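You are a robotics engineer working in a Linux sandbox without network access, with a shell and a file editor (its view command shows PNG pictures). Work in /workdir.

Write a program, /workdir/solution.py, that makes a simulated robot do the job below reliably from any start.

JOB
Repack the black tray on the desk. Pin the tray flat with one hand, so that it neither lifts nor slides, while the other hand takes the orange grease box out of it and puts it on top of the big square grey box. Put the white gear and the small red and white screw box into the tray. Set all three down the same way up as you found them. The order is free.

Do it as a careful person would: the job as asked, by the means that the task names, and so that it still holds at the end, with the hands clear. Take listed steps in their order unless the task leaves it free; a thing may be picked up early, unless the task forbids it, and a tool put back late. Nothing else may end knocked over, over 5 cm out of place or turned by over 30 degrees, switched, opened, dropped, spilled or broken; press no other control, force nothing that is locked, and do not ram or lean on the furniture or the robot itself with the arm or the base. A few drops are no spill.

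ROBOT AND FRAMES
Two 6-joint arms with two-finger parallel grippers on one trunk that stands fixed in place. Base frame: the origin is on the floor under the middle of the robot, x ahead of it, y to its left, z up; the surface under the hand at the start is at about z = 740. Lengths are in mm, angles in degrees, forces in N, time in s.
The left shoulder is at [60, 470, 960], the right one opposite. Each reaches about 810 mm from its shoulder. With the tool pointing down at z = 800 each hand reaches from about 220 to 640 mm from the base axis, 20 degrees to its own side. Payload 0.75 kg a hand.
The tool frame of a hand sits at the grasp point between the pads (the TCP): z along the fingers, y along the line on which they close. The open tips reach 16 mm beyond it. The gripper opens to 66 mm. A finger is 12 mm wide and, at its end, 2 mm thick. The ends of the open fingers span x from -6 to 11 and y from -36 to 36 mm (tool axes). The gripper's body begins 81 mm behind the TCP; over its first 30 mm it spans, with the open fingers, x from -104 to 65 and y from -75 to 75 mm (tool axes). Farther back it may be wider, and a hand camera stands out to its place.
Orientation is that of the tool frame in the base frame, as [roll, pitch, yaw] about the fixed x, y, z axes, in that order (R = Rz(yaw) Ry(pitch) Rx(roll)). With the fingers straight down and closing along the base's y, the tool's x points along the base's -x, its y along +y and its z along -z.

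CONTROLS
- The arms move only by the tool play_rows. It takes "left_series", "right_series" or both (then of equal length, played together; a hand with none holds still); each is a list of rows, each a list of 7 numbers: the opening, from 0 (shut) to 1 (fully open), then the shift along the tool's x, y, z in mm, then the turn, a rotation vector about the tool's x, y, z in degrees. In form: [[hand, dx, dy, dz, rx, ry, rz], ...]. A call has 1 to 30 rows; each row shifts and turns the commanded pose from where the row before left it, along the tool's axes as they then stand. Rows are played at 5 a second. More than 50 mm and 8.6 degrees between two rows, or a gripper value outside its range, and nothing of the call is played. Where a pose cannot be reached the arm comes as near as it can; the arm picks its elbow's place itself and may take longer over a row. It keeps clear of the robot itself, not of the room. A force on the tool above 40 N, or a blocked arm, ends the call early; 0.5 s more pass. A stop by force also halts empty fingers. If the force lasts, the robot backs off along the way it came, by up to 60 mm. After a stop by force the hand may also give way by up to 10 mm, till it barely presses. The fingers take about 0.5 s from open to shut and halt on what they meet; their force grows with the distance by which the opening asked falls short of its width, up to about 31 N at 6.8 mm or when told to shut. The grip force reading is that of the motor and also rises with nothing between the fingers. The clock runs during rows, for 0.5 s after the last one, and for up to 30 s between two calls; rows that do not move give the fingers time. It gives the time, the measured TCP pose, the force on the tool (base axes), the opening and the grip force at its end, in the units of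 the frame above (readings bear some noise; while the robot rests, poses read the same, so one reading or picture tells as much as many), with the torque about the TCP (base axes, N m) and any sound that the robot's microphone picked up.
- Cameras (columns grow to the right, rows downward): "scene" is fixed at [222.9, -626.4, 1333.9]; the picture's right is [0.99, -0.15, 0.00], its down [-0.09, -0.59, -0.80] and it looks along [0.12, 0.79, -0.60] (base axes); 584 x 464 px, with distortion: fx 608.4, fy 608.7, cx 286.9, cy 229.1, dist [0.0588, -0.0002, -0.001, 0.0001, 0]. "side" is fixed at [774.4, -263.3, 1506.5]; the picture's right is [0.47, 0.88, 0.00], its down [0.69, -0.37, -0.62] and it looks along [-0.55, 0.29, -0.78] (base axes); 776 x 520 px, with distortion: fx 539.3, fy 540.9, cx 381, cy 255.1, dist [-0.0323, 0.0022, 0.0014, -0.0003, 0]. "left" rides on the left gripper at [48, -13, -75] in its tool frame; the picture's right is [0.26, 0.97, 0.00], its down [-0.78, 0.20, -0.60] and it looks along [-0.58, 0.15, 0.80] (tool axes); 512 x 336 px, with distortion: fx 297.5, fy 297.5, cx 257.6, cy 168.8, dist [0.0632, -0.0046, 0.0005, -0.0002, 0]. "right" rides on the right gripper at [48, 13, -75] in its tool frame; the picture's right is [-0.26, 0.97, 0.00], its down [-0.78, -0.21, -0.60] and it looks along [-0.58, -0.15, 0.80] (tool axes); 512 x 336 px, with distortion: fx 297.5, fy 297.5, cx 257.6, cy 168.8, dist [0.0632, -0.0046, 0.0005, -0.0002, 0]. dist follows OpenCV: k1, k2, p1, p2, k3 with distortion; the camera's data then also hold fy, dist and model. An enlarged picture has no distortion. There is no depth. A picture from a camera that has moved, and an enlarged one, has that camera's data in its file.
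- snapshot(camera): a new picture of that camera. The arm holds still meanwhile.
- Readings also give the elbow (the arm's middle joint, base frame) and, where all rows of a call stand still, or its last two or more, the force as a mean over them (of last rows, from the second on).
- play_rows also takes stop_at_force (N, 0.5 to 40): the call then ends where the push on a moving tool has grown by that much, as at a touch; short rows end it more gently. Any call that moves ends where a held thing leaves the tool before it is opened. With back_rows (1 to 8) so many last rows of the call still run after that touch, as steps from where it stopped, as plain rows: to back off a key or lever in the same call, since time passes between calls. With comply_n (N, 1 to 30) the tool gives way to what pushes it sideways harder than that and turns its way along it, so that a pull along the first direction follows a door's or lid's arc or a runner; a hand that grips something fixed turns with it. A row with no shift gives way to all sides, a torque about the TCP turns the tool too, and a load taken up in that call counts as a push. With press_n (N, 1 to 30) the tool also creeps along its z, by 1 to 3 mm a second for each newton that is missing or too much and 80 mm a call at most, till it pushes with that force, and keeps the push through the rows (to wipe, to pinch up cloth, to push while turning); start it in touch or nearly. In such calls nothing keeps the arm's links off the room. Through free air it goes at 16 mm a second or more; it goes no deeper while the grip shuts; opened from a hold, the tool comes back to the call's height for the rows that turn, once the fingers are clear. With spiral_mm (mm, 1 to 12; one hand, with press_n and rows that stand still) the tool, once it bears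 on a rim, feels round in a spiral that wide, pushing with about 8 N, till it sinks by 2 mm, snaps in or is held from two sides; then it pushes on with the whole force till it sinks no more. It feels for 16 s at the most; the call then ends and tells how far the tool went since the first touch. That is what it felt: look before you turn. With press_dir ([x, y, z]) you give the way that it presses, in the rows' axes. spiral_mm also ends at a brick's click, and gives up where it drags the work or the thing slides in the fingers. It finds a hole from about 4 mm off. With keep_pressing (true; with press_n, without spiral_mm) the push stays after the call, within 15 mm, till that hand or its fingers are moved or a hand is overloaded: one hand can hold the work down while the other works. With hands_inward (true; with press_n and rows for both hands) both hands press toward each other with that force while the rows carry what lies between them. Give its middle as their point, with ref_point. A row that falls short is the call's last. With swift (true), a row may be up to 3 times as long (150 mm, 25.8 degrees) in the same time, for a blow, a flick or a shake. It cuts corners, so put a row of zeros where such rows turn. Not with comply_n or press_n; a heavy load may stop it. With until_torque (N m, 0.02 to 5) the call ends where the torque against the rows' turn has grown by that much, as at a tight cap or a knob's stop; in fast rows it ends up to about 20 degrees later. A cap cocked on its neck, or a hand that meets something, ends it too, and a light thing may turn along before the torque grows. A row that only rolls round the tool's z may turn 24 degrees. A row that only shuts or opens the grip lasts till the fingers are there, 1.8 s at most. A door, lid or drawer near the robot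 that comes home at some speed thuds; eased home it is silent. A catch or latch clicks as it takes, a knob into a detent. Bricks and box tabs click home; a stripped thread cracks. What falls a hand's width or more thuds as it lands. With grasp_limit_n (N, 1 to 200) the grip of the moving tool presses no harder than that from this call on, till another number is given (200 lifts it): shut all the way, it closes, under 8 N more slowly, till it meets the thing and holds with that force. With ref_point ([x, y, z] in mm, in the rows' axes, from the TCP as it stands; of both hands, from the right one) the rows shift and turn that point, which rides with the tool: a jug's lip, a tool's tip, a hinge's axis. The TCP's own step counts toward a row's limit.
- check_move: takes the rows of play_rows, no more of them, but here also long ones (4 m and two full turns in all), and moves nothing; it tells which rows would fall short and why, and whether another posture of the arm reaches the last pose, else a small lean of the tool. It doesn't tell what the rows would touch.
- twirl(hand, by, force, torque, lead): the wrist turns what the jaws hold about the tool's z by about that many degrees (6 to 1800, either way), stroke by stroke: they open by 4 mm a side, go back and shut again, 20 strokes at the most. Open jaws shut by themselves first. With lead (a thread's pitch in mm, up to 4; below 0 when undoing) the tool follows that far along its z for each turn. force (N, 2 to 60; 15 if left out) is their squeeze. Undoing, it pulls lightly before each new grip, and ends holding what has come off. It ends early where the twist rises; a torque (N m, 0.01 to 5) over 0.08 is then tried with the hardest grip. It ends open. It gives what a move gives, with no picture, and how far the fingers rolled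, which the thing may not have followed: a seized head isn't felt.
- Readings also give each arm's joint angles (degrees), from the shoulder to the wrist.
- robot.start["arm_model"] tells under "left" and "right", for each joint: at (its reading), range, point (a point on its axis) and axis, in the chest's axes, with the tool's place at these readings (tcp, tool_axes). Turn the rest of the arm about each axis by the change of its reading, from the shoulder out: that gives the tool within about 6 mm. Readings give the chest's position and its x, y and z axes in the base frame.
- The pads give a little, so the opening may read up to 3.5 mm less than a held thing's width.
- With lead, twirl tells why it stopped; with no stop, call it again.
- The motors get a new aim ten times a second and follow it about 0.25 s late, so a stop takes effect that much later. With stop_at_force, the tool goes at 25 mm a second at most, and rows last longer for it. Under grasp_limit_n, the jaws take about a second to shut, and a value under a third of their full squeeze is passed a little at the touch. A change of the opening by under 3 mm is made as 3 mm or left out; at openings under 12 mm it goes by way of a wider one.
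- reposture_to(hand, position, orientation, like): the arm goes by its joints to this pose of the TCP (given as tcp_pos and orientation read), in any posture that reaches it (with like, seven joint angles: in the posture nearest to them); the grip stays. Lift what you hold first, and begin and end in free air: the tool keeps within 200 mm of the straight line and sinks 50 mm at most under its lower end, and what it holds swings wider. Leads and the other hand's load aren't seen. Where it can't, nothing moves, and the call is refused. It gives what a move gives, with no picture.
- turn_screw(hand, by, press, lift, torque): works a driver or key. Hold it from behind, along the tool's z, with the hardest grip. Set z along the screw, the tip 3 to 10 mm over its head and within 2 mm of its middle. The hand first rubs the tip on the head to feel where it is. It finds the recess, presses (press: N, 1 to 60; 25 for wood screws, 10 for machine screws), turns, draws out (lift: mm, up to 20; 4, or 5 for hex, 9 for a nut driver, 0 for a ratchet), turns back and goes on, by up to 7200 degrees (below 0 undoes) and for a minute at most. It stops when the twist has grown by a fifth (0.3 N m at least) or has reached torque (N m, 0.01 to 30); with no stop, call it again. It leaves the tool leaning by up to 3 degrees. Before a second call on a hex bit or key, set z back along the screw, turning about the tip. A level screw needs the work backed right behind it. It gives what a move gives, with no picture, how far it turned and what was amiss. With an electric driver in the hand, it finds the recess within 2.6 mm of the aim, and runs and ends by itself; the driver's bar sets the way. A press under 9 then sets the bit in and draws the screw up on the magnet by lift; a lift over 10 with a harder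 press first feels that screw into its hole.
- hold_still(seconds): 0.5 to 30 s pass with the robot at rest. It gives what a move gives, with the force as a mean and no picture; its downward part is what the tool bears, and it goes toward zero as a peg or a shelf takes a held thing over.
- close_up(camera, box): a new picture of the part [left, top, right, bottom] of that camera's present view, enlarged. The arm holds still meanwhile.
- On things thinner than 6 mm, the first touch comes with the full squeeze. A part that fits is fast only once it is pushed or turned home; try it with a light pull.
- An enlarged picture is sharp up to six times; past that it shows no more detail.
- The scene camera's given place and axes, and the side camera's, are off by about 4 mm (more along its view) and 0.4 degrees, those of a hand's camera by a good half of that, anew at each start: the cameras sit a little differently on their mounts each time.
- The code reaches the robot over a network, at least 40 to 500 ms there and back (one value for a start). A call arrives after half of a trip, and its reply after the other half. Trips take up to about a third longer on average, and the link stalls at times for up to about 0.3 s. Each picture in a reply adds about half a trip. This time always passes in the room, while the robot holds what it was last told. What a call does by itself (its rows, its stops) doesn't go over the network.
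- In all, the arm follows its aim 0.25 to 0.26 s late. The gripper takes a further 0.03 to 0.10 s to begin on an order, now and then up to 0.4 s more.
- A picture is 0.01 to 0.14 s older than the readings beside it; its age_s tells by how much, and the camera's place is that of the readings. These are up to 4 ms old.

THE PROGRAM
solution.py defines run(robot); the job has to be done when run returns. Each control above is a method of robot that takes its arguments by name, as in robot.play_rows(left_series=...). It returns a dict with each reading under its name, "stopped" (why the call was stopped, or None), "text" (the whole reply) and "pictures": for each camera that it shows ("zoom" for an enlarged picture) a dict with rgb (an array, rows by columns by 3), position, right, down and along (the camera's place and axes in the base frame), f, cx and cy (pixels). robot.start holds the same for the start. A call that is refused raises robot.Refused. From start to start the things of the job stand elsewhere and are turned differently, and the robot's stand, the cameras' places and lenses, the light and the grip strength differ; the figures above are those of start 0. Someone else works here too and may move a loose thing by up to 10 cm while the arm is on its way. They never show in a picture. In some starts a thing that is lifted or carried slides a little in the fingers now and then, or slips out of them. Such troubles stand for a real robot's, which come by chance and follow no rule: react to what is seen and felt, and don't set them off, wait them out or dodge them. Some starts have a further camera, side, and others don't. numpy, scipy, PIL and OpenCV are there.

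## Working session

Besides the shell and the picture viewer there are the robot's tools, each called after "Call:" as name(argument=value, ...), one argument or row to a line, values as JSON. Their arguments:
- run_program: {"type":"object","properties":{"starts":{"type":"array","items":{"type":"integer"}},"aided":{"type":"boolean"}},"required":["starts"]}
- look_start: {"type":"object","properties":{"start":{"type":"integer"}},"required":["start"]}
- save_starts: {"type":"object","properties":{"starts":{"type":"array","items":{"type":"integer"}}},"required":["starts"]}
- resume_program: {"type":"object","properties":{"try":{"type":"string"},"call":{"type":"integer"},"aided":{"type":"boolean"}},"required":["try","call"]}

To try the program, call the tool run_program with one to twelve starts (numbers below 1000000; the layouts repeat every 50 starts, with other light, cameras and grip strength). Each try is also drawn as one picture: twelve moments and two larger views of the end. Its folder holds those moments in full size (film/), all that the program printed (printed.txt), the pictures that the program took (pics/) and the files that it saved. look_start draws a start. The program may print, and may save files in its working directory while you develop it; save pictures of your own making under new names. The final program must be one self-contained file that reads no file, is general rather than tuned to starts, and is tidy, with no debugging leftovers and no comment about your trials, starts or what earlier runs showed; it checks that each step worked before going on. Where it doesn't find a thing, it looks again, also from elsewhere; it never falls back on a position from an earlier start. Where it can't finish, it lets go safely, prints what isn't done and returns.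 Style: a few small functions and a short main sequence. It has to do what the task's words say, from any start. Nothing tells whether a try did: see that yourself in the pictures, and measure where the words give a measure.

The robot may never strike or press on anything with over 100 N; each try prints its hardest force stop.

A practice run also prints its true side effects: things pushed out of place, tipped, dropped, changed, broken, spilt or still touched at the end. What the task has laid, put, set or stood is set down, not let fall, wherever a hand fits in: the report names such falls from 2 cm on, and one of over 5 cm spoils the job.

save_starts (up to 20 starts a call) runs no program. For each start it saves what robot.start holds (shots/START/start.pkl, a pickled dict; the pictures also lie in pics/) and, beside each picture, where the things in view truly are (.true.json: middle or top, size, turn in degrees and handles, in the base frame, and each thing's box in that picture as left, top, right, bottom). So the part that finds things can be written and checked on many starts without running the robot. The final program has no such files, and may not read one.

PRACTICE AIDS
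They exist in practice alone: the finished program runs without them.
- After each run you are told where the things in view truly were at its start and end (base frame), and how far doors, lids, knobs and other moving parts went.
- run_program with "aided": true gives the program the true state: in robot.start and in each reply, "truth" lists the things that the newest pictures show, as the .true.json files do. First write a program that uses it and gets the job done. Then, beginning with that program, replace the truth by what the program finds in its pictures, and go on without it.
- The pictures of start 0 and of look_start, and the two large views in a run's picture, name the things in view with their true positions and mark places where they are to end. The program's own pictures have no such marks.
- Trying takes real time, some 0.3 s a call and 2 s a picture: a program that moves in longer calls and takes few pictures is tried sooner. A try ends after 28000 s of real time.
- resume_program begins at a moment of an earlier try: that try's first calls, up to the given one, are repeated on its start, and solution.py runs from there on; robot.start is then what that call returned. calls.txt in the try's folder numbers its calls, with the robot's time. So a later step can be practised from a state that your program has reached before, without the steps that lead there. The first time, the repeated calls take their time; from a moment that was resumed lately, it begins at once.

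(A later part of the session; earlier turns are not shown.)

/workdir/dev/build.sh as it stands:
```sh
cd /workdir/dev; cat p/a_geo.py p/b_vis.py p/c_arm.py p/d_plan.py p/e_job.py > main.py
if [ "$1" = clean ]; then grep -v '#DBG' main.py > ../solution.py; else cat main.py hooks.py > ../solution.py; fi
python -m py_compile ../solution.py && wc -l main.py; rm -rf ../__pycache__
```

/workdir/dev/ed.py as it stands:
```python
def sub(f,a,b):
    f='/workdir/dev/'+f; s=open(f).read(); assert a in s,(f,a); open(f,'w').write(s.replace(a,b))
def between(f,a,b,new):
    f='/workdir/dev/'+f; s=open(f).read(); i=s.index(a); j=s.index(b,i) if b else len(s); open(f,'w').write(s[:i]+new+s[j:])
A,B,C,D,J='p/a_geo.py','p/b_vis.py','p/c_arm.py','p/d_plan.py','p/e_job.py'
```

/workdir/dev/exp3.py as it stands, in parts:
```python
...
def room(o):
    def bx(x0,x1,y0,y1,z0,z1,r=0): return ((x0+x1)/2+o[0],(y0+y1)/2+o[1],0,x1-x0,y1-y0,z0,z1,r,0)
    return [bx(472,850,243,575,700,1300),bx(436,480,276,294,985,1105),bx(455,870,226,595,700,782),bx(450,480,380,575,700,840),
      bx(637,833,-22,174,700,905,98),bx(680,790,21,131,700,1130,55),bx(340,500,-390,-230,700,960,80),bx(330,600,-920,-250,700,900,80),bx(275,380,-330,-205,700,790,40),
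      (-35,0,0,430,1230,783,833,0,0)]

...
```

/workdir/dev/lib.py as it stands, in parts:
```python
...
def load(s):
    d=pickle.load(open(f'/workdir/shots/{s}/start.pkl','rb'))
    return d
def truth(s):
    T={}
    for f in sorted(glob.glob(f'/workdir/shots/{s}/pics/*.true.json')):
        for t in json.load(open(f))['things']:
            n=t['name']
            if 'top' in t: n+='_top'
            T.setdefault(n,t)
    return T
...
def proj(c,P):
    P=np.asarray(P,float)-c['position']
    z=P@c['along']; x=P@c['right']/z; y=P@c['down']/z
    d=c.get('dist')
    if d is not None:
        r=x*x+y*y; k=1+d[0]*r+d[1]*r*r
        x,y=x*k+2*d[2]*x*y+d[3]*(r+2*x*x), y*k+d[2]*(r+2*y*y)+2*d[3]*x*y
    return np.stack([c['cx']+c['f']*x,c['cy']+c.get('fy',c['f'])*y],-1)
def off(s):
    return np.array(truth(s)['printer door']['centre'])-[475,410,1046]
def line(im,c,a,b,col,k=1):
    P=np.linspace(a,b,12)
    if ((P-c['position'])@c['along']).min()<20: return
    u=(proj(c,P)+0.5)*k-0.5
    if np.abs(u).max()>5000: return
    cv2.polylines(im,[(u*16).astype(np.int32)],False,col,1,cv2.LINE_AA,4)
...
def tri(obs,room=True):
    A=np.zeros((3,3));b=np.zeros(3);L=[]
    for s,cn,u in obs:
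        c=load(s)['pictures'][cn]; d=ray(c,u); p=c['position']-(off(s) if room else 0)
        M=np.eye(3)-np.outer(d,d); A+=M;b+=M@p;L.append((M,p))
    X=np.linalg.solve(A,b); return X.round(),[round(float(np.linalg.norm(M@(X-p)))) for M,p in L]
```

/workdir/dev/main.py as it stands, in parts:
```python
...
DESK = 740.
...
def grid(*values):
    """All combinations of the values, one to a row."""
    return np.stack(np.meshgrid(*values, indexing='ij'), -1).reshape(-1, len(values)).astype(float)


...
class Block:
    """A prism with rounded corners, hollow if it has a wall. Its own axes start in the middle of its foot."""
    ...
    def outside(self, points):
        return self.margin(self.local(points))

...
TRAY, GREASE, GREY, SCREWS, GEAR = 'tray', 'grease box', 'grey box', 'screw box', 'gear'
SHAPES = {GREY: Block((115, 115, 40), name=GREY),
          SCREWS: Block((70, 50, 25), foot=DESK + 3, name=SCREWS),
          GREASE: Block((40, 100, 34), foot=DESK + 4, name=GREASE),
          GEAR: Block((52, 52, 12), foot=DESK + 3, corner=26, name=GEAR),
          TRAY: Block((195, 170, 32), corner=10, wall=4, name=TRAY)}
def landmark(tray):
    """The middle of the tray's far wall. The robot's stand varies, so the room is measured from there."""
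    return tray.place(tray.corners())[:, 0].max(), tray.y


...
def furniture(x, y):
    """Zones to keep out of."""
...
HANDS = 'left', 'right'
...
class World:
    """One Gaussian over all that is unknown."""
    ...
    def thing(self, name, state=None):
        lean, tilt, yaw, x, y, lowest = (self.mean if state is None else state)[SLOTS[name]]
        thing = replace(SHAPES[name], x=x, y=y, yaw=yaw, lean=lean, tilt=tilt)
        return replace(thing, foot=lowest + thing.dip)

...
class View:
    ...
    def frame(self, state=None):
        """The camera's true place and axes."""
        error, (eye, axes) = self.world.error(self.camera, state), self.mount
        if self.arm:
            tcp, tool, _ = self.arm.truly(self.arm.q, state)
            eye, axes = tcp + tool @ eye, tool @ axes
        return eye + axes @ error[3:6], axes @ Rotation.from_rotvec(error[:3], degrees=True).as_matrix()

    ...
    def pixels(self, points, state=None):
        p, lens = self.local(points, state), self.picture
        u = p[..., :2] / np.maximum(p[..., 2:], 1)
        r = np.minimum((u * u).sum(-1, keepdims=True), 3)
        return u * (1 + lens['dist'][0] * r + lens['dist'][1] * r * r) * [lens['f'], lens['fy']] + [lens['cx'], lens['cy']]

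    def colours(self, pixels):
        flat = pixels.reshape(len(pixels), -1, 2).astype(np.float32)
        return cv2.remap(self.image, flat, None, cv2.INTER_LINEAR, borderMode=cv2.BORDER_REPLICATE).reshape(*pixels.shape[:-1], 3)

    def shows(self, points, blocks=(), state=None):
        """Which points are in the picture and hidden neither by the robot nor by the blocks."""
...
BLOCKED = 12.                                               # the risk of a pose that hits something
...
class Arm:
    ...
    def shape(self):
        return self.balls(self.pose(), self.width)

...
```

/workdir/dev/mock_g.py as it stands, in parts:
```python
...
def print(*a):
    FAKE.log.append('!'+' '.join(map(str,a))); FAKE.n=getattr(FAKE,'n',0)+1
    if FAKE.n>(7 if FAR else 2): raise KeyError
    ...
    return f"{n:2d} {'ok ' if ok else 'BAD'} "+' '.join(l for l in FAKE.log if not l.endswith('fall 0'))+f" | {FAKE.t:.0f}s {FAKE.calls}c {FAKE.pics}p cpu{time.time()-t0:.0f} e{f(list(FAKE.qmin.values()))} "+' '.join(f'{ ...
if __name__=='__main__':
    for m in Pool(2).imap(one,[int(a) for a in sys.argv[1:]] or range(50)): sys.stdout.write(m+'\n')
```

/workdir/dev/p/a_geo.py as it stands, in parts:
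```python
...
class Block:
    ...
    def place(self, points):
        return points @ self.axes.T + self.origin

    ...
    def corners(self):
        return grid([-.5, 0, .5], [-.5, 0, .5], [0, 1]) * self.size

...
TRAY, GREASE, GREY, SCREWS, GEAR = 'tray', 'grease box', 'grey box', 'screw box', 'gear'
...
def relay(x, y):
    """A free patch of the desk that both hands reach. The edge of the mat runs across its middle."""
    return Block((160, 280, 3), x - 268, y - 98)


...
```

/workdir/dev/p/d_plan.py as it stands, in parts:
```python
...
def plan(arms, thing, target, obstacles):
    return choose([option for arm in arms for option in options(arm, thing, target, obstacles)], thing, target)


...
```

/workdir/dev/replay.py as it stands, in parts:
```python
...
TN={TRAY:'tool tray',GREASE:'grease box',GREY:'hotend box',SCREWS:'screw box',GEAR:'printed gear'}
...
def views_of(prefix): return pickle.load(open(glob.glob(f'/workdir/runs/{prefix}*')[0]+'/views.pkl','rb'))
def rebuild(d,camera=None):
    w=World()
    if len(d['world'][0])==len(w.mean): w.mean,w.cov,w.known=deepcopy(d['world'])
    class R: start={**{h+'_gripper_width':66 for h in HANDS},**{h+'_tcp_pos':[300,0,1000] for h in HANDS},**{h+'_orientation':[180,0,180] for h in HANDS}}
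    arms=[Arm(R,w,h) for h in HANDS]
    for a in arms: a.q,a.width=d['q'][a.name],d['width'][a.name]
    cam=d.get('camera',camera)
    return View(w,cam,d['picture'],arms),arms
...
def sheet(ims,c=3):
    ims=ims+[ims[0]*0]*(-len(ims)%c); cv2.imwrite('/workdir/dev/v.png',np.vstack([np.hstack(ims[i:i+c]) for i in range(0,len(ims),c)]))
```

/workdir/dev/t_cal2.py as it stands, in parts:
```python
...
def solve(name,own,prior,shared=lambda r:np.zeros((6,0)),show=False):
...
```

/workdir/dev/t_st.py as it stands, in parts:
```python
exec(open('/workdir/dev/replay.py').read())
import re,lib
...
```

View /workdir/runs/027_start322/film.png

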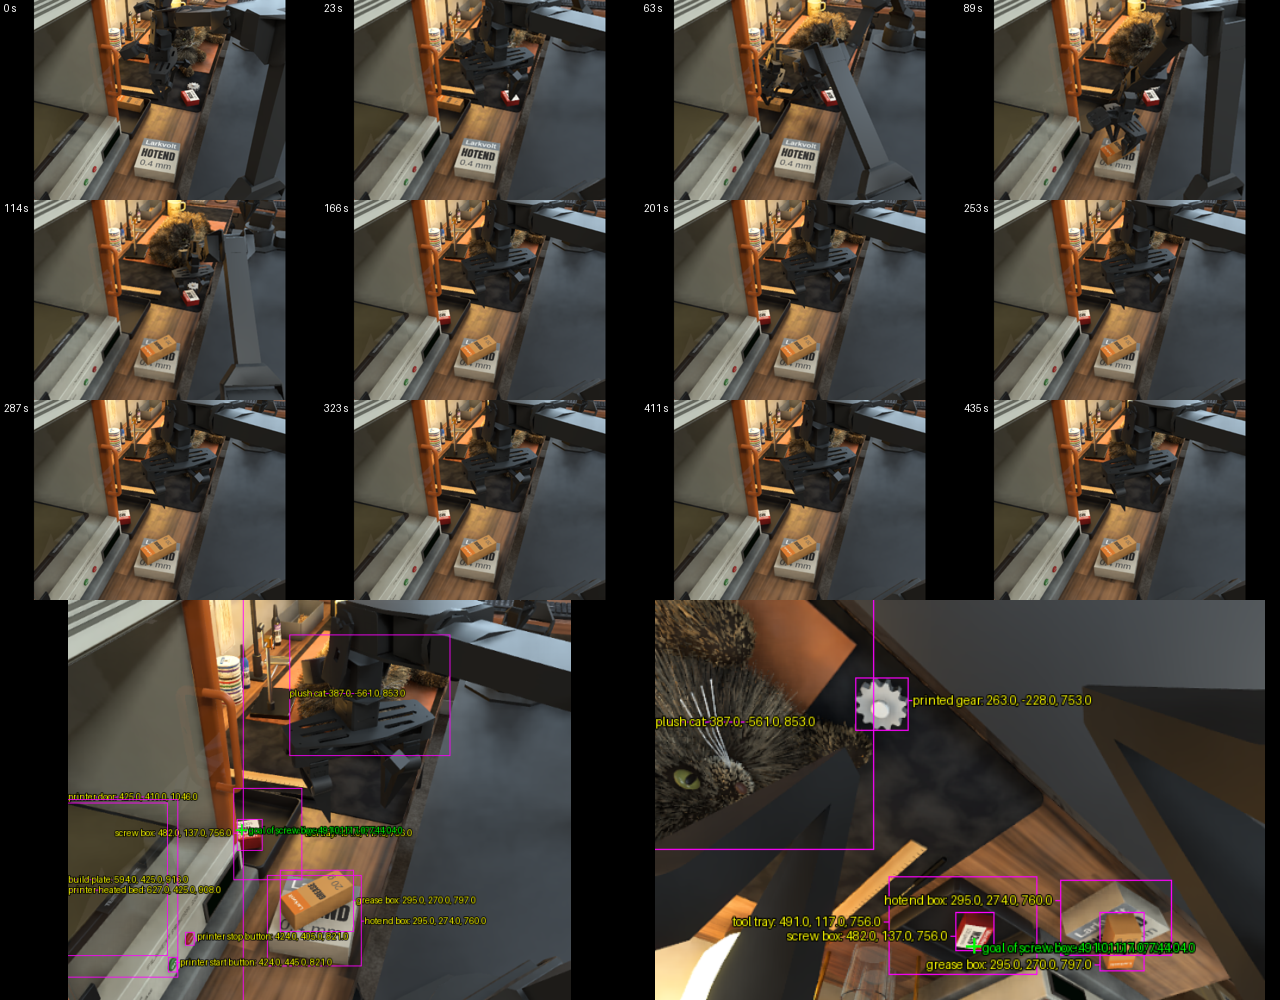

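```bash
cd /workdir/dev; export OMP_NUM_THREADS=1 OPENBLAS_NUM_THREADS=1; cat > t_cat.py <<'EOF'
exec(open('/workdir/dev/replay.py').read())
import lib
ims=[]
def ortho(v,anchor,z=743):
    xs=np.arange(-400,-60,.8); ys=np.arange(-560,-180,.8)
    P=grid(xs[::-1],ys[::-1],z).reshape(len(xs),len(ys),3)+[*anchor,0]
    u=v.pixels(P); im=v.colours(u); H,W=v.image.shape[:2]; im[(u[...,0]<0)|(u[...,0]>W)|(u[...,1]<0)|(u[...,1]>H)]=0
    im=(255*(im[...,::-1].clip(0,255)/255)**.7).astype(np.uint8).copy()
    px=lambda x,y:(int((ys[-1]-y)/.8),int((xs[-1]-x)/.8))
    for x in range(-400,-60,50): cv2.line(im,px(x,-560),px(x,-180),(120,120,120),1); cv2.putText(im,str(x),px(x,-182),0,.4,(0,255,255),1)
    for y in range(-550,-180,50): cv2.line(im,px(-400,y),px(-60,y),(120,120,120),1); cv2.putText(im,str(y),px(-75,y),0,.4,(0,255,255),1)
    for b in furniture(0,0)[-3:]:
        G=grid(xs[::-1],ys[::-1],z).reshape(len(xs),len(ys),3); im[np.abs(b.outside(G))<.6]=(0,255,0)
    e=v.frame()[0]-[*anchor,0]; cv2.circle(im,px(*e[:2]),5,(255,0,255),-1); cv2.putText(im,str(e.round()),(5,410),0,.5,(255,255,0),1)
    return im
if __name__=='__main__':
  V=views_of('027_start322'); seen=[]
  for d in V:
    if d.get('camera')=='right':
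        v,_=rebuild(d); e=v.frame()[0]
        if all(np.linalg.norm(e-s)>25 for s in seen) and v.shows(np.array([[290,-230,745.]]))[0]:
            seen.append(e); ims.append(ortho(v,landmark(v.world.thing(TRAY)))); ims.append(cv2.resize(d['picture']['rgb'][:,:,::-1],ims[-1].shape[1::-1]))
  print(len(ims)); sheet(ims[:8],4)
EOF
python t_cat.py
```

```text
2
```

View /workdir/dev/v.png

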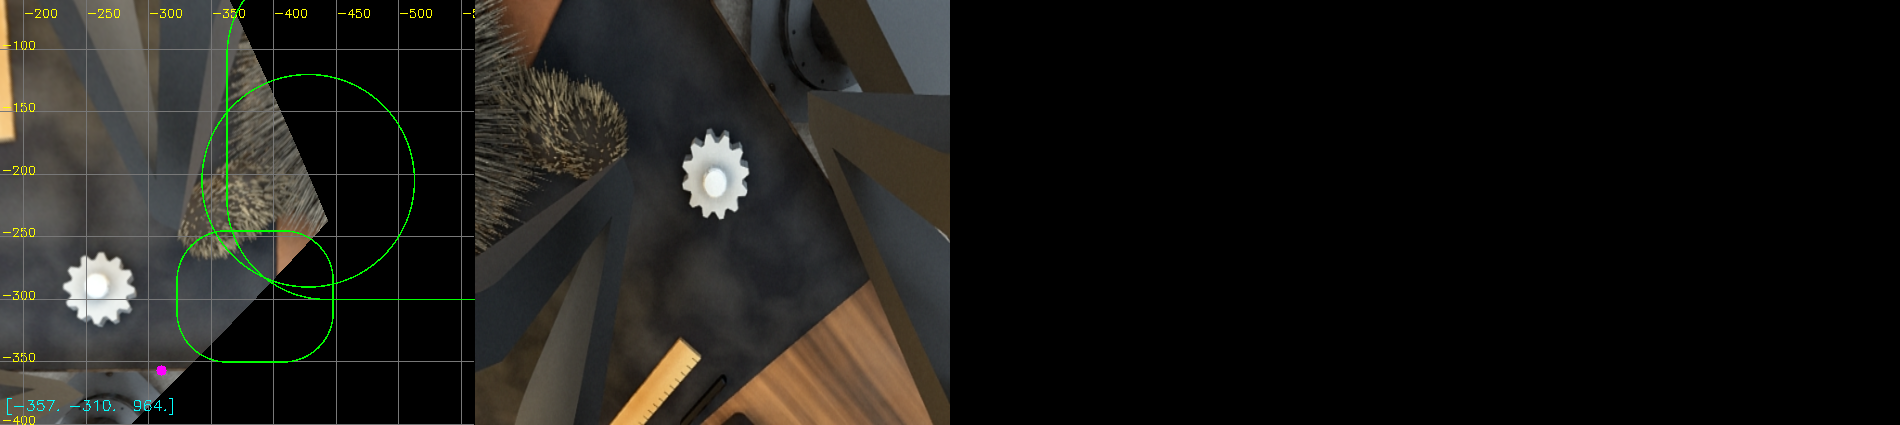

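```bash
cd /workdir/dev; export OMP_NUM_THREADS=1 OPENBLAS_NUM_THREADS=1; cat > t_cat2.py <<'EOF'
exec(open('/workdir/dev/t_cat.py').read().split("if __name__")[0])
C=[]
for p in sorted(glob.glob('/workdir/runs/02[1357]*')):
    name=p.split('/')[-1]; best=None
    for d in views_of(name):
        if d.get('camera') in('right','side') and TRAY in d['world'][2]:
            t=d['truth']; n=int(name.split('start')[1]); o=lib.off(n%50); anchor=(625+o[0],117+o[1])
            v,_=rebuild(d); G=grid(np.arange(-340,-150,20),np.arange(-480,-300,20),750)+[*anchor,0]; s=v.shows(G).mean()
            if s>.5: C.append((s,name,d['camera'],v.frame()[0]-[*anchor,0],ortho(v,anchor)))
C.sort(key=lambda c:-c[0]); ims=[]; used=[]
for s,name,cam,e,im in C:
    if all(np.linalg.norm(e-u)>40 for u in used): used.append(e); cv2.putText(im,name+' '+cam,(150,40),0,.5,(255,255,0),1); ims.append(im)
print(len(C),len(ims)); sheet(ims[:8],4)
EOF
python t_cat2.py
```

```text
170 27
```

View /workdir/dev/v.png

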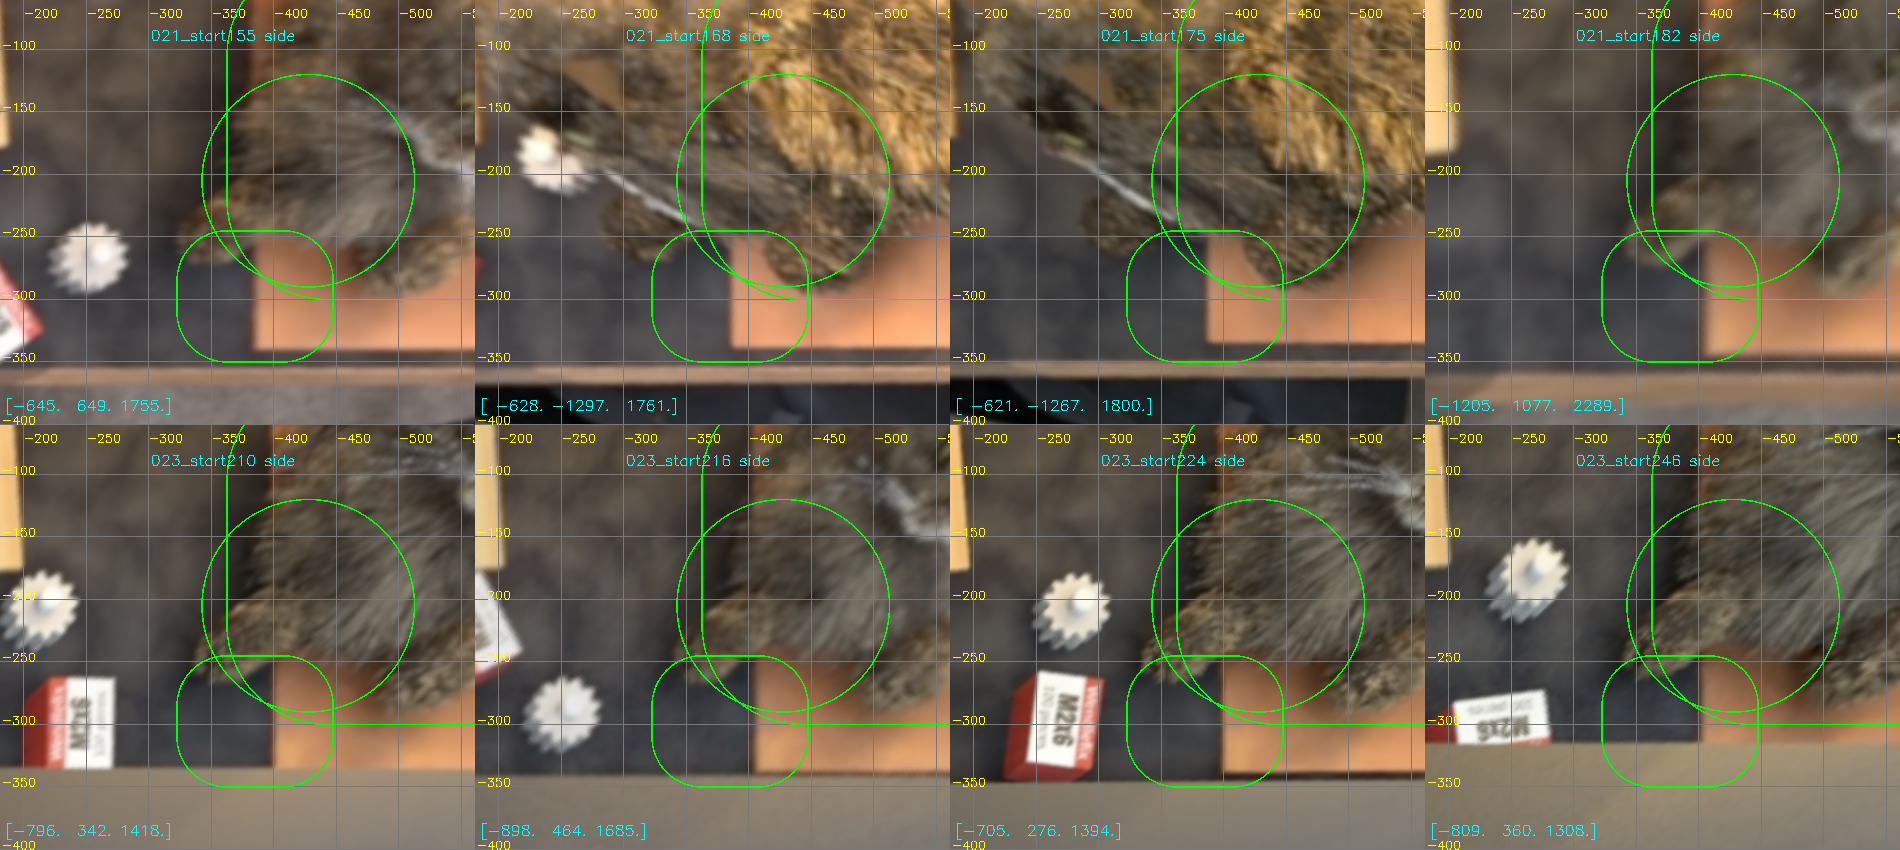

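```bash
cd /workdir/dev; export OMP_NUM_THREADS=1 OPENBLAS_NUM_THREADS=1; python - <<'EOF'
import lib,numpy as np
for s in range(50):
    T=lib.truth(s); t=T['tool tray']; o=lib.off(s)
    c=T.get('plush cat')
    if c: print(s,o,np.array(c['centre'])-o,{k:v for k,v in c.items() if k in('size','yaw','foot_top_z')} if s<3 else '', np.array(t['centre'])-o, t['yaw'])
EOF
cat > t_cat3.py <<'EOF'
exec(open('/workdir/dev/replay.py').read())
import lib
C=[]
for p in sorted(glob.glob('/workdir/runs/02[1357]*')):
    name=p.split('/')[-1]
    for d in views_of(name):
        if d.get('camera') in('right','left') and TRAY in d['world'][2]:
            n=int(name.split('start')[1]); o=lib.off(n%50); anchor=np.array([625+o[0],117+o[1],0])
            v,_=rebuild(d); G=grid(np.arange(-280,-130,30),np.arange(-480,-330,30),[760,820,880])+anchor; s=v.shows(G).mean()
            if s>.3: C.append((s,name,v,anchor))
C.sort(key=lambda c:-c[0]); K=[]
for s,name,v,a in C:
    if all(np.linalg.norm(v.frame()[0]-a-(u.frame()[0]-b))>60 for _,u,b in K): K.append((name,v,a))
print(len(C),len(K))
pickle.dump([(n,v.picture,v.frame(),a) for n,v,a in K],open('cat.pkl','wb'))
EOF
python t_cat3.py
```

```text
1 [0. 0. 0.] [ 437. -561.  853.] {'size': [713.0, 321.0, 213.0], 'yaw': -90.0, 'foot_top_z': [747.0, 960.0]} [540. 117. 756.] -90.0
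32 [  0. -50.   0.] [ 437. -561.  853.]  [540. 117. 756.] -90.0
34 [  0. -50.   0.] [ 437. -561.  853.]  [540. 117. 756.] -90.0
37 [0. 0. 0.] [ 437. -561.  853.]  [540. 117. 756.] -90.0
45 [-50.   0.   0.] [ 437. -561.  853.]  [540. 117. 756.] -90.0
120 11
```

```bash
cd /workdir/dev; export OMP_NUM_THREADS=1 OPENBLAS_NUM_THREADS=1; cat > t_cat4.py <<'EOF'
exec(open('/workdir/dev/replay.py').read())
import lib
from collections import Counter
c=Counter()
for s in list(range(50))+[155,168]:
    T=lib.truth(s); t=T['tool tray']; o=lib.off(s); a=landmark(replace(SHAPES[TRAY],x=t['centre'][0],y=t['centre'][1],yaw=t['yaw']))
    r=T.get('ruler'); 
    key=(tuple(np.round(np.array(a)-[625+o[0],117+o[1]]).astype(int).tolist()), tuple(np.round((np.array(r['centre'])-o)[:2]/3).astype(int).tolist()) if r else None)
    c[key]+=1
    if s in(5,155,18,168,25): print(s,o,key)
print(c)
K=pickle.load(open('cat.pkl','rb')); ims=[]
for n,p,(e,R),a in K:
    im=(255*(p['rgb'][:,:,::-1]/255)**.6).astype(np.uint8).copy(); cv2.putText(im,f'{len(ims)} {n} {(e-a).round()}',(5,15),0,.5,(255,255,0),1); ims.append(im)
sheet(ims[:9],3)
EOF
python t_cat4.py
```

```text
5 [  0. -50.   0.] ((0, 0), (193, -18))
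18 [  0. -50.   0.] ((0, 0), (193, -18))
25 [  0. -50.   0.] ((0, 0), (193, -18))
155 [  0. -50.   0.] ((0, 0), (193, -18))
168 [  0. -50.   0.] ((0, 0), (193, -18))
Counter({((0, 0), (193, -18)): 41, ((0, 0), None): 3, ((2, 7), (193, -18)): 1, ((-17, -11), (193, -18)): 1, ((-18, 1), (193, -18)): 1, ((-13, 8), (193, -18)): 1, ((-1, -16), (193, -18)): 1, ((-8, 2), (193, -18)): 1, ((-7, 8), (193, -18)): 1, ((-6, -2), (193, -18)): 1})
```

View /workdir/dev/v.png

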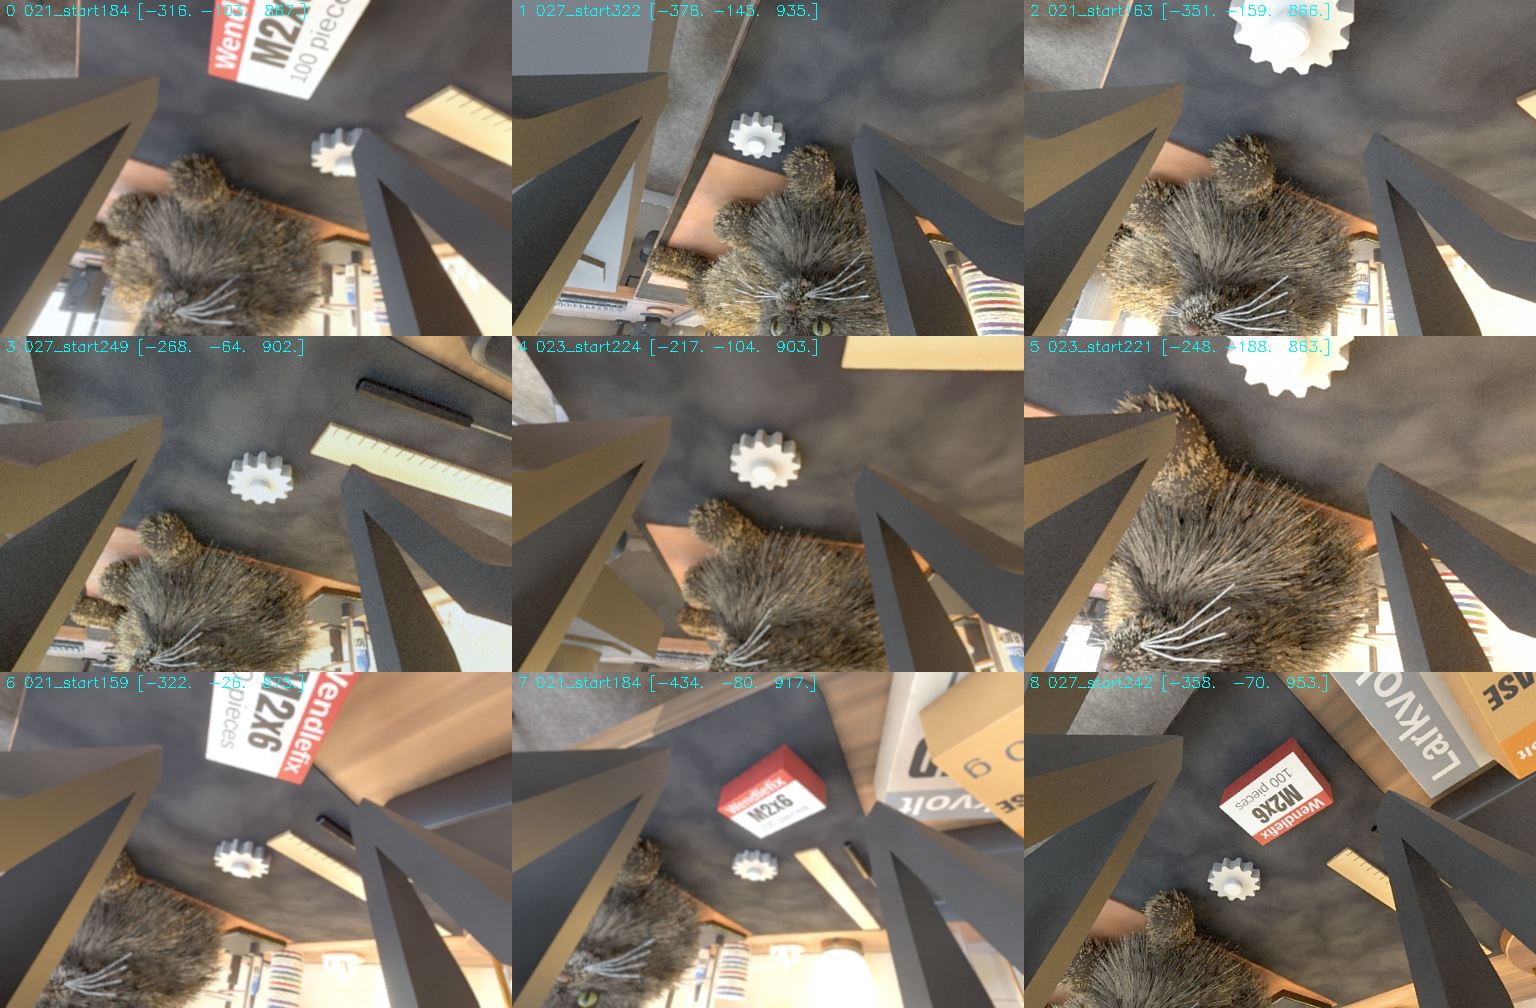

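```bash
cd /workdir/dev; export OMP_NUM_THREADS=1 OPENBLAS_NUM_THREADS=1; cat > t_cat5.py <<'EOF'
exec(open('/workdir/dev/replay.py').read())
import lib
K=pickle.load(open('cat.pkl','rb'))
def ray(k,u):
    n,p,(e,R),a=K[k]; M=np.array([[p['f'],0,p['cx']],[0,p['fy'],p['cy']],[0,0,1]]); x=cv2.undistortPoints(np.array([[u]],float),M,np.array(p['dist']))[0,0]
    d=R@np.r_[x,1]; return e-a,d/np.linalg.norm(d)
def tri(obs):
    A=np.zeros((3,3)); b=np.zeros(3)
    for k,u in obs.items():
        e,d=ray(k,u); P=np.eye(3)-np.outer(d,d); A+=P; b+=P@e
    X=np.linalg.solve(A,b); return X,[round(float(np.linalg.norm(np.cross(X-ray(k,u)[0],ray(k,u)[1])))) for k,u in obs.items()],[round(float(np.linalg.norm(X-ray(k,u)[0]))) for k,u in obs.items()]
print('paw',tri({0:(195,178),1:(295,168),2:(218,162),3:(163,201),4:(204,186),8:(144,240)}))
print('nose',tri({0:(163,320),1:(283,305),2:(163,326),5:(84,329)}))
print('whisker root',tri({0:(180,312),1:(298,297),2:(186,317),5:(120,310),3:(158,325),4:(222,322)}))
print('paw2',tri({0:(133,212),1:(222,222),3:(115,243),4:(187,245)}))
def proj(p,e,R,P):
    q=(P-e)@R; u=q[:,:2]/np.maximum(q[:,2:],1); r=np.minimum((u*u).sum(1,keepdims=True),3); return u*(1+p['dist'][0]*r+p['dist'][1]*r*r)*[p['f'],p['fy']]+[p['cx'],p['cy']]
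exec(open('catz.py').read())
S=[(n,p,f,a) for n,p,f,a in K]
F=[]
for s,cn in[(34,'scene'),(7,'scene'),(32,'side'),(37,'side'),(1,'side'),(0,'side'),(168,'side'),(45,'scene'),(1,'scene'),(37,'scene'),(32,'scene'),(34,'side'),(45,'side')]:
    p=lib.load(s)['pictures'].get(cn); o=lib.off(s)
    if p: F.append((f'{s} {cn}',p,(p['position'],np.array([p[k] for k in('right','down','along')]).T),np.array([625+o[0],117+o[1],0])))
ims=[]
for n,p,(e,R),a in [S[1],S[2],S[4]]+F:
    im=(255*(p['rgb'][:,:,::-1]/255)**.6).astype(np.uint8).copy(); c=proj(p,e,R,np.array([[-200,-440,850.]])+a)[0]; k=1
    if im.shape[0]>340:
        if not(0<c[0]<im.shape[1] and 0<c[1]<im.shape[0]): continue
        k=512/(p['f']*620/np.linalg.norm(e-a-[-200,-440,850])); t=np.array([256,168])-k*c; im=cv2.warpAffine(im,np.array([[k,0,t[0]],[0,k,t[1]]]),(512,336),flags=cv2.INTER_CUBIC)
    else: t=0
    for b,col in zip(Z,[(0,255,0),(255,0,255),(0,255,255),(255,255,0),(0,0,255)]):
        ang=np.radians(np.arange(0,360,5)+.01); d=np.c_[np.cos(ang),np.sin(ang)]; ring=np.sign(d)*(np.array(b.size[:2])/2-b.corner)+d*b.corner+[b.x,b.y]
        for z in (b.foot,b.top): cv2.polylines(im,[(k*proj(p,e,R,np.c_[ring,np.full(len(ring),z)]+a)+t).astype(np.int32)],True,col,1,cv2.LINE_AA)
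    cv2.putText(im,f'{n} {(e-a).round()}',(5,15),0,.5,(255,255,0),1); ims.append(im)
sheet(ims[:9],3)
EOF
cat > catz.py <<'EOF'
def zone(x0, x1, y0, y1, top, corner=0, foot=DESK): return Block((x1 - x0, y1 - y0, top - foot), (x0 + x1) / 2, (y0 + y1) / 2, foot, 0, corner)
Z=[zone(-290, -120, -512, -342, 960, 85),zone(-300, -25, -1000, -362, 900, 80),zone(-270,-195,-420,-318,795,35)]
EOF
python t_cat5.py
```

```text
paw (array([-258.3, -343.5,  765.6]), [2, 3, 2, 5, 5, 2], [267, 286, 229, 311, 279, 346])
nose (array([-242.8, -399.6,  877.9]), [5, 3, 7, 1], [305, 293, 264, 212])
whisker root (array([-228.9, -395.1,  868.5]), [3, 2, 6, 1, 4, 5], [304, 298, 266, 208, 335, 294])
paw2 (array([-288.1, -467.2,  779.1]), [4, 4, 2, 4], [375, 369, 422, 390])
```

View /workdir/dev/v.png

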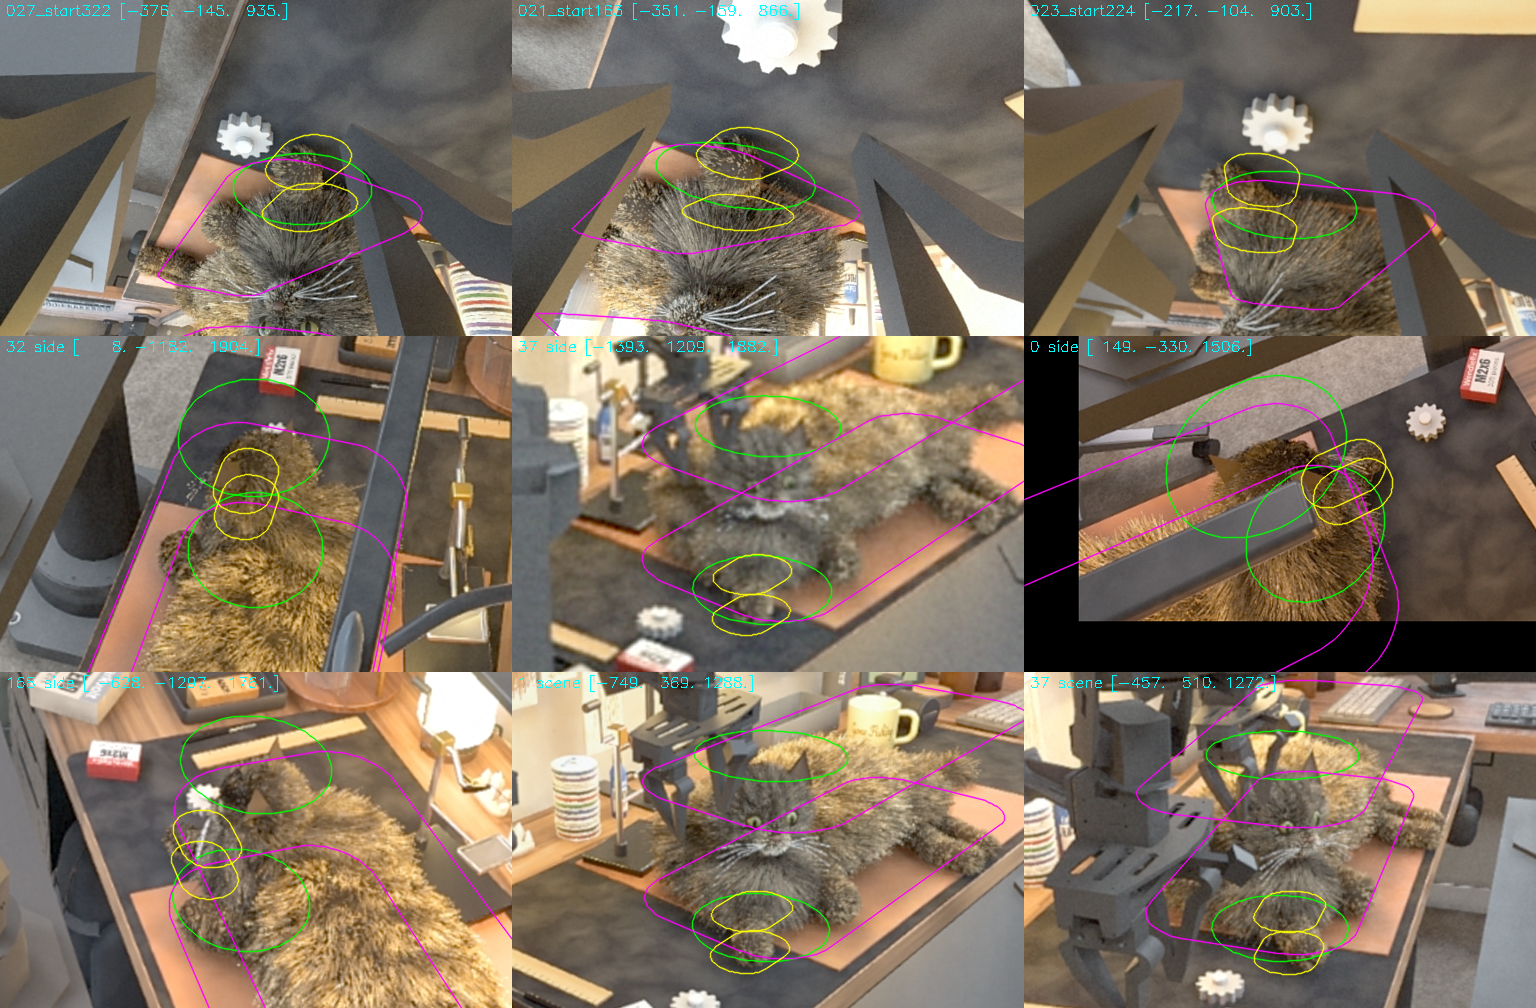

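```bash
cd /workdir/dev; export OMP_NUM_THREADS=1 OPENBLAS_NUM_THREADS=1; cat > catz.py <<'EOF'
def zone(x0, x1, y0, y1, top, corner=0, foot=DESK): return Block((x1 - x0, y1 - y0, top - foot), (x0 + x1) / 2, (y0 + y1) / 2, foot, 0, corner)
Z=[zone(-265, -155, -495, -385, 955, 55),zone(-315, -60, -1000, -440, 900, 60),replace(zone(-290,-182,-396,-348,790,24),yaw=-52),zone(-262,-112,-525,-375,865,75)]
EOF
sed -i 's/+d\*b.corner+\[b.x,b.y\]/+d*b.corner; ring=ring@b.axes[:2,:2].T+[b.x,b.y]/' t_cat5.py; python t_cat5.py >/dev/null
```

```text
(no output)
```

View /workdir/dev/v.png

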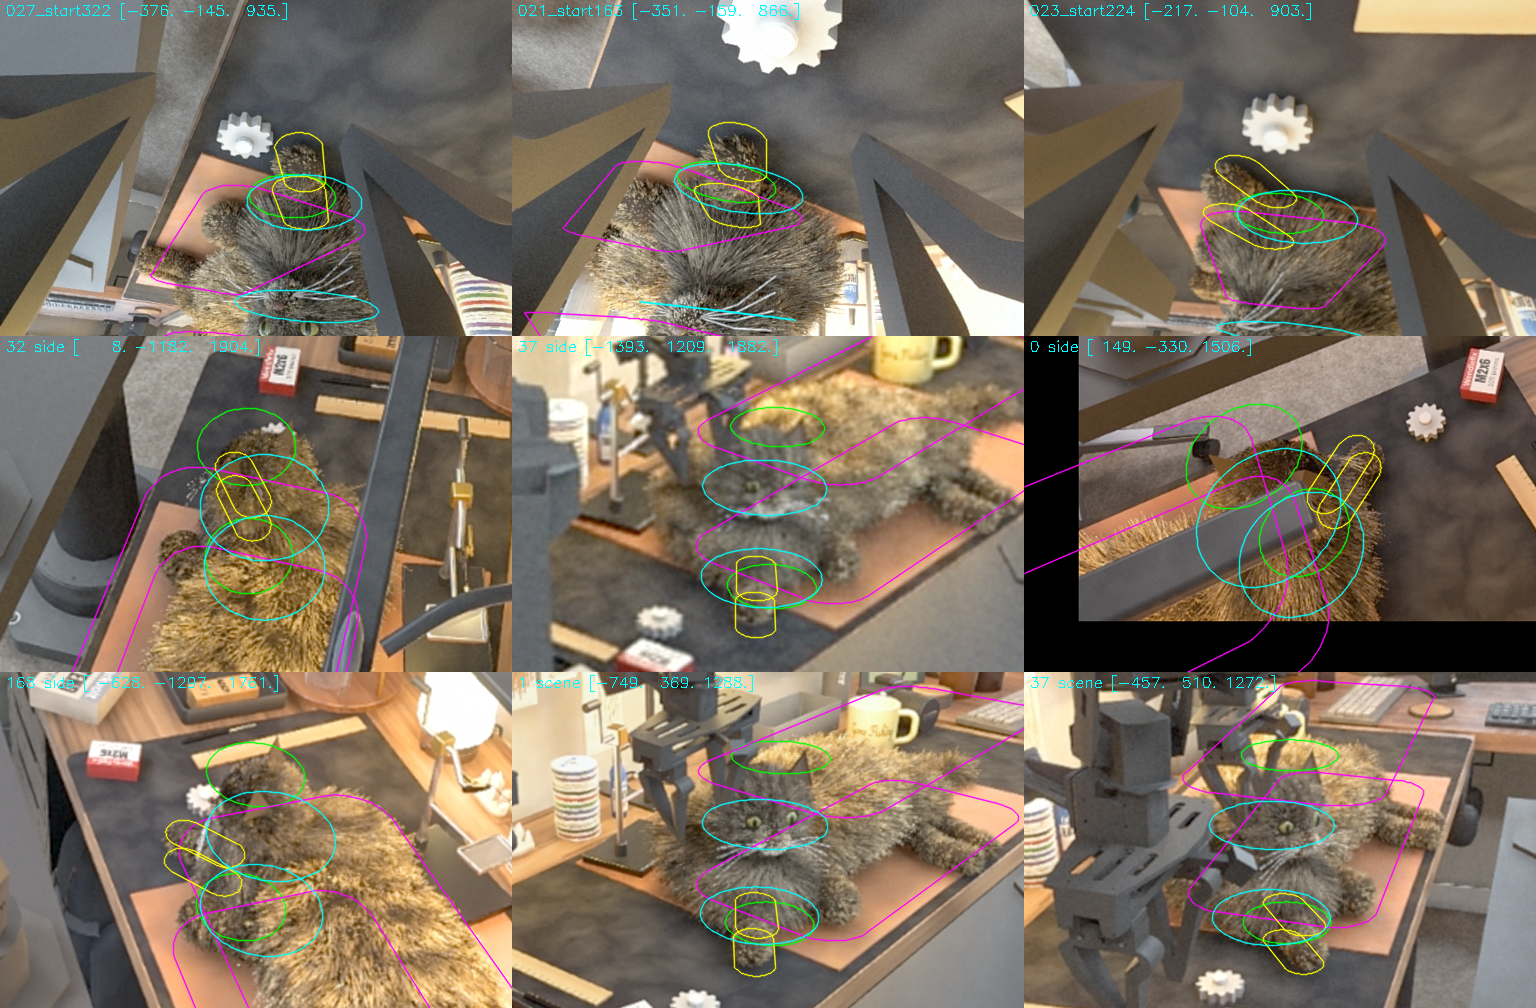

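```bash
cd /workdir/dev; export OMP_NUM_THREADS=1 OPENBLAS_NUM_THREADS=1; python - <<'EOF'
from ed import *
between(A,"            zone(-290, -120, -512, -342, 960, 85),","\n\n\n# ---","""            zone(-265, -155, -495, -385, 955, 55),                      # plush cat: head,
            zone(-262, -90, -525, -375, 865, 75),                       # chest,
            zone(-315, -60, -1000, -440, 900, 60),                      # body
            replace(zone(-290, -182, -396, -348, 790, 24), yaw=-52)]    # and paw""") if False else None
s=open(A).read(); i=s.index("            zone(-290, -120, -512, -342, 960, 85),")
s=s[:i]+"""            zone(-265, -155, -495, -385, 955, 55),                      # plush cat: head,
            zone(-262, -90, -525, -375, 865, 75),                       # chest,
            zone(-315, -60, -1000, -440, 900, 60),                      # body
            replace(zone(-290, -182, -396, -348, 790, 24), yaw=-52)]    # and paw
"""
open(A,'w').write(s)
EOF
tail -12 p/a_geo.py; sh build.sh; cat > t_map.py <<'EOF'
exec(open('/workdir/dev/replay.py').read())
import lib
from multiprocessing import Pool
from collections import Counter
O=[tuple(lib.off(s)[:2]) for s in range(50)]
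P={m:np.array([np.array(lib.truth(s)[TN[m]]['centre'][:2])-[625+O[s][0],117+O[s][1]] for s in range(50) if TN[m] in lib.truth(s)]) for m in (GEAR,SCREWS)}
def row(a):
    name,o,x=a; anchor=np.array([625+o[0],117+o[1]]); w=World()
    class R: start={**{h+'_gripper_width':66 for h in HANDS},**{h+'_tcp_pos':[300,0,1000] for h in HANDS},**{h+'_orientation':[180,0,180] for h in HANDS}}
    arms=[Arm(R,w,h) for h in HANDS]; room=furniture(*anchor); tray=replace(SHAPES[TRAY],x=anchor[0]-85,y=anchor[1],yaw=90); out=f'{x:5d} '
    for y in YS:
        res=[]
        for yaw in ([0] if name==GEAR else [0,45,90,135]):
            t=replace(SHAPES[name],x=anchor[0]+x,y=anchor[1]+y,yaw=yaw); c=t.place(t.corners()*(.8 if name==GEAR else 1))
            if np.linalg.norm(P[name]-[x,y],axis=1).min()>100 or min(z.outside(c).min() for z in room[2:]+[tray])<5 or c[:,0].min()<anchor[0]-362: res.append(' '); continue
            r=plan([arms[1]],t,relay(*anchor),room+[tray]).risk
            if r>=BLOCKED: r=plan(arms,t,tray,room+[tray]).risk
            res.append('X' if r>=BLOCKED else '%x'%int(r))
        out+=f'{"".join(res):>5s}'
    return out
YS=range(-220,-400,-20)
if __name__=='__main__':
  print(Counter(O)); print({m:(p.min(0),p.max(0)) for m,p in P.items()})
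  for name in (GEAR,SCREWS):
    for o in [(-50,0),(0,0),(0,-50),(-50,50)][:int(sys.argv[1])]:
        print(name,o); print('      '+''.join(f'{y:5d}' for y in YS))
        for l in Pool(2).map(row,[(name,o,x) for x in range(-60,-345,-30)]+[(name,o,-315)]): print(l)
EOF
time python t_map.py 3
```

```text
        return Block((x1 - x0, y1 - y0, top - foot), x + (x0 + x1) / 2, y + (y0 + y1) / 2, foot, 0, corner)
    return [Block((3000, 3000, 100), foot=DESK - 100),                  # desk
            Block((440, 1230, 55), -35, 0, 780),                        # the robot's platform
            zone(-146, 245, 123, 470, 1300),                            # printer
            zone(-188, -130, 150, 190, 1110, foot=980),                 # its handle
            zone(-165, 260, 106, 480, 785),                             # its plinth
            zone(10, 210, -141, 59, 905, 100),                          # whisky stand
            zone(45, 175, -106, 24, 1130, 65),                          # decanter
            zone(-265, -155, -495, -385, 955, 55),                      # plush cat: head,
            zone(-262, -90, -525, -375, 865, 75),                       # chest,
            zone(-315, -60, -1000, -440, 900, 60),                      # body
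            replace(zone(-290, -182, -396, -348, 790, 24), yaw=-52)]    # and paw
1173 main.py
Counter({(np.float64(-50.0), np.float64(0.0)): 26, (np.float64(0.0), np.float64(0.0)): 9, (np.float64(0.0), np.float64(-50.0)): 8, (np.float64(-50.0), np.float64(50.0)): 6, (np.float64(0.0), np.float64(50.0)): 1})
{'gear': (array([-332., -277.]), array([-137., -191.])), 'screw box': (array([-336., -262.]), array([-216., -132.]))}
gear (-50, 0)
       -220 -240 -260 -280 -300 -320 -340 -360 -380
  -60     1    1    1    1    1                    
  -90     1    1    1    1    1    1    2          
 -120     1    1    1    1    1    1    2          
 -150     1    1    1    1    1    1    2          
 -180     1    1    1    1    1    2    2          
 -210     1    1    1    1    1                    
 -240     1    1    1    1                         
 -270     1    1    1    1                         
 -300     1    1    1    1    1                    
 -330     1    1    1    1    1    1    1    2     
 -315     1    1    1    1    1    1    2    2     
gear (0, 0)
       -220 -240 -260 -280 -300 -320 -340 -360 -380
  -60     2    2    2    2    2                    
  -90     1    1    1    1    1    2    2          
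 -120     1    1    1    1    1    2    2          
 -150     1    1    1    1    1    2    2          
 -180     1    1    1    1    1    2    2          
 -210     1    1    1    1    1                    
 -240     1    1    1    1                         
 -270     1    1    1    1                         
 -300     1    1    1    1    1                    
 -330     1    1    1    1    1    1    1    2     
 -315     1    1    1    1    1    1    1    2     
gear (0, -50)
       -220 -240 -260 -280 -300 -320 -340 -360 -380
  -60     1    1    1    1    1                    
  -90     1    1    1    1    1    2    2          
 -120     1    1    1    1    1    2    2          
 -150     1    1    1    1    1    1    2          
 -180     1    1    1    1    1    2    2          
 -210     1    1    1    1    1                    
 -240     1    1    1    1                         
 -270     1    1    1    1                         
 -300     1    1    1    1    1                    
 -330     1    1    1    1    1    1    1    2     
 -315     1    1    1    1    1    1    2    2     
screw box (-50, 0)
       -220 -240 -260 -280 -300 -320 -340 -360 -380
  -60                                              
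  -90                                              
 -120       1111 1111 1111                         
 -150  1111 1111 1111 1111 1111 2111               
 -180  1111 1111 1111 1111 2111 4113               
 -210  1111 1111 1111 1111  1 2                    
 -240  1111 1111 1111 2 11                         
 -270  1111 1111 1111 211                          
 -300  1111 1111 1111 1111  3 1  X                 
 -330    3    3    3    3    3    3    4           
 -315  1111 1111 1111 1111 1211  32    5           
screw box (0, 0)
       -220 -240 -260 -280 -300 -320 -340 -360 -380
  -60                                              
  -90                                              
 -120       1111 1111 1111                         
 -150  1111 1111 1111 1111 2111 4111               
 -180  1111 1111 1111 1111 3111 X113               
 -210  1111 1111 1111 1111  1 2                    
 -240  1111 1111 1111 2 11                         
 -270  1111 1111 1111 111                          
 -300  1111 1111 1111 1111  3 1  4                 
 -330    1    1    1    1    1    1    2           
 -315  1111 1111 1111 1111 1211  21    2           
screw box (0, -50)
       -220 -240 -260 -280 -300 -320 -340 -360 -380
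  -60                                              
  -90                                              
 -120       1111 1111 1111                         
 -150  1111 1111 1111 1111 1111 3111               
 -180  1111 1111 1111 1111 2111 6113               
 -210  1111 1111 1111 1111  1 2                    
 -240  1111 1111 1111 2 11                         
 -270  1111 1111 1111 111                          
 -300  1111 1111 1111 1111  3 1  4                 
 -330    1    1    1    1    1    1    1           
 -315  1111 1111 1111 1111 1211  21    2           
real	1m22.613s
user	2m19.152s
sys	0m7.484s
```

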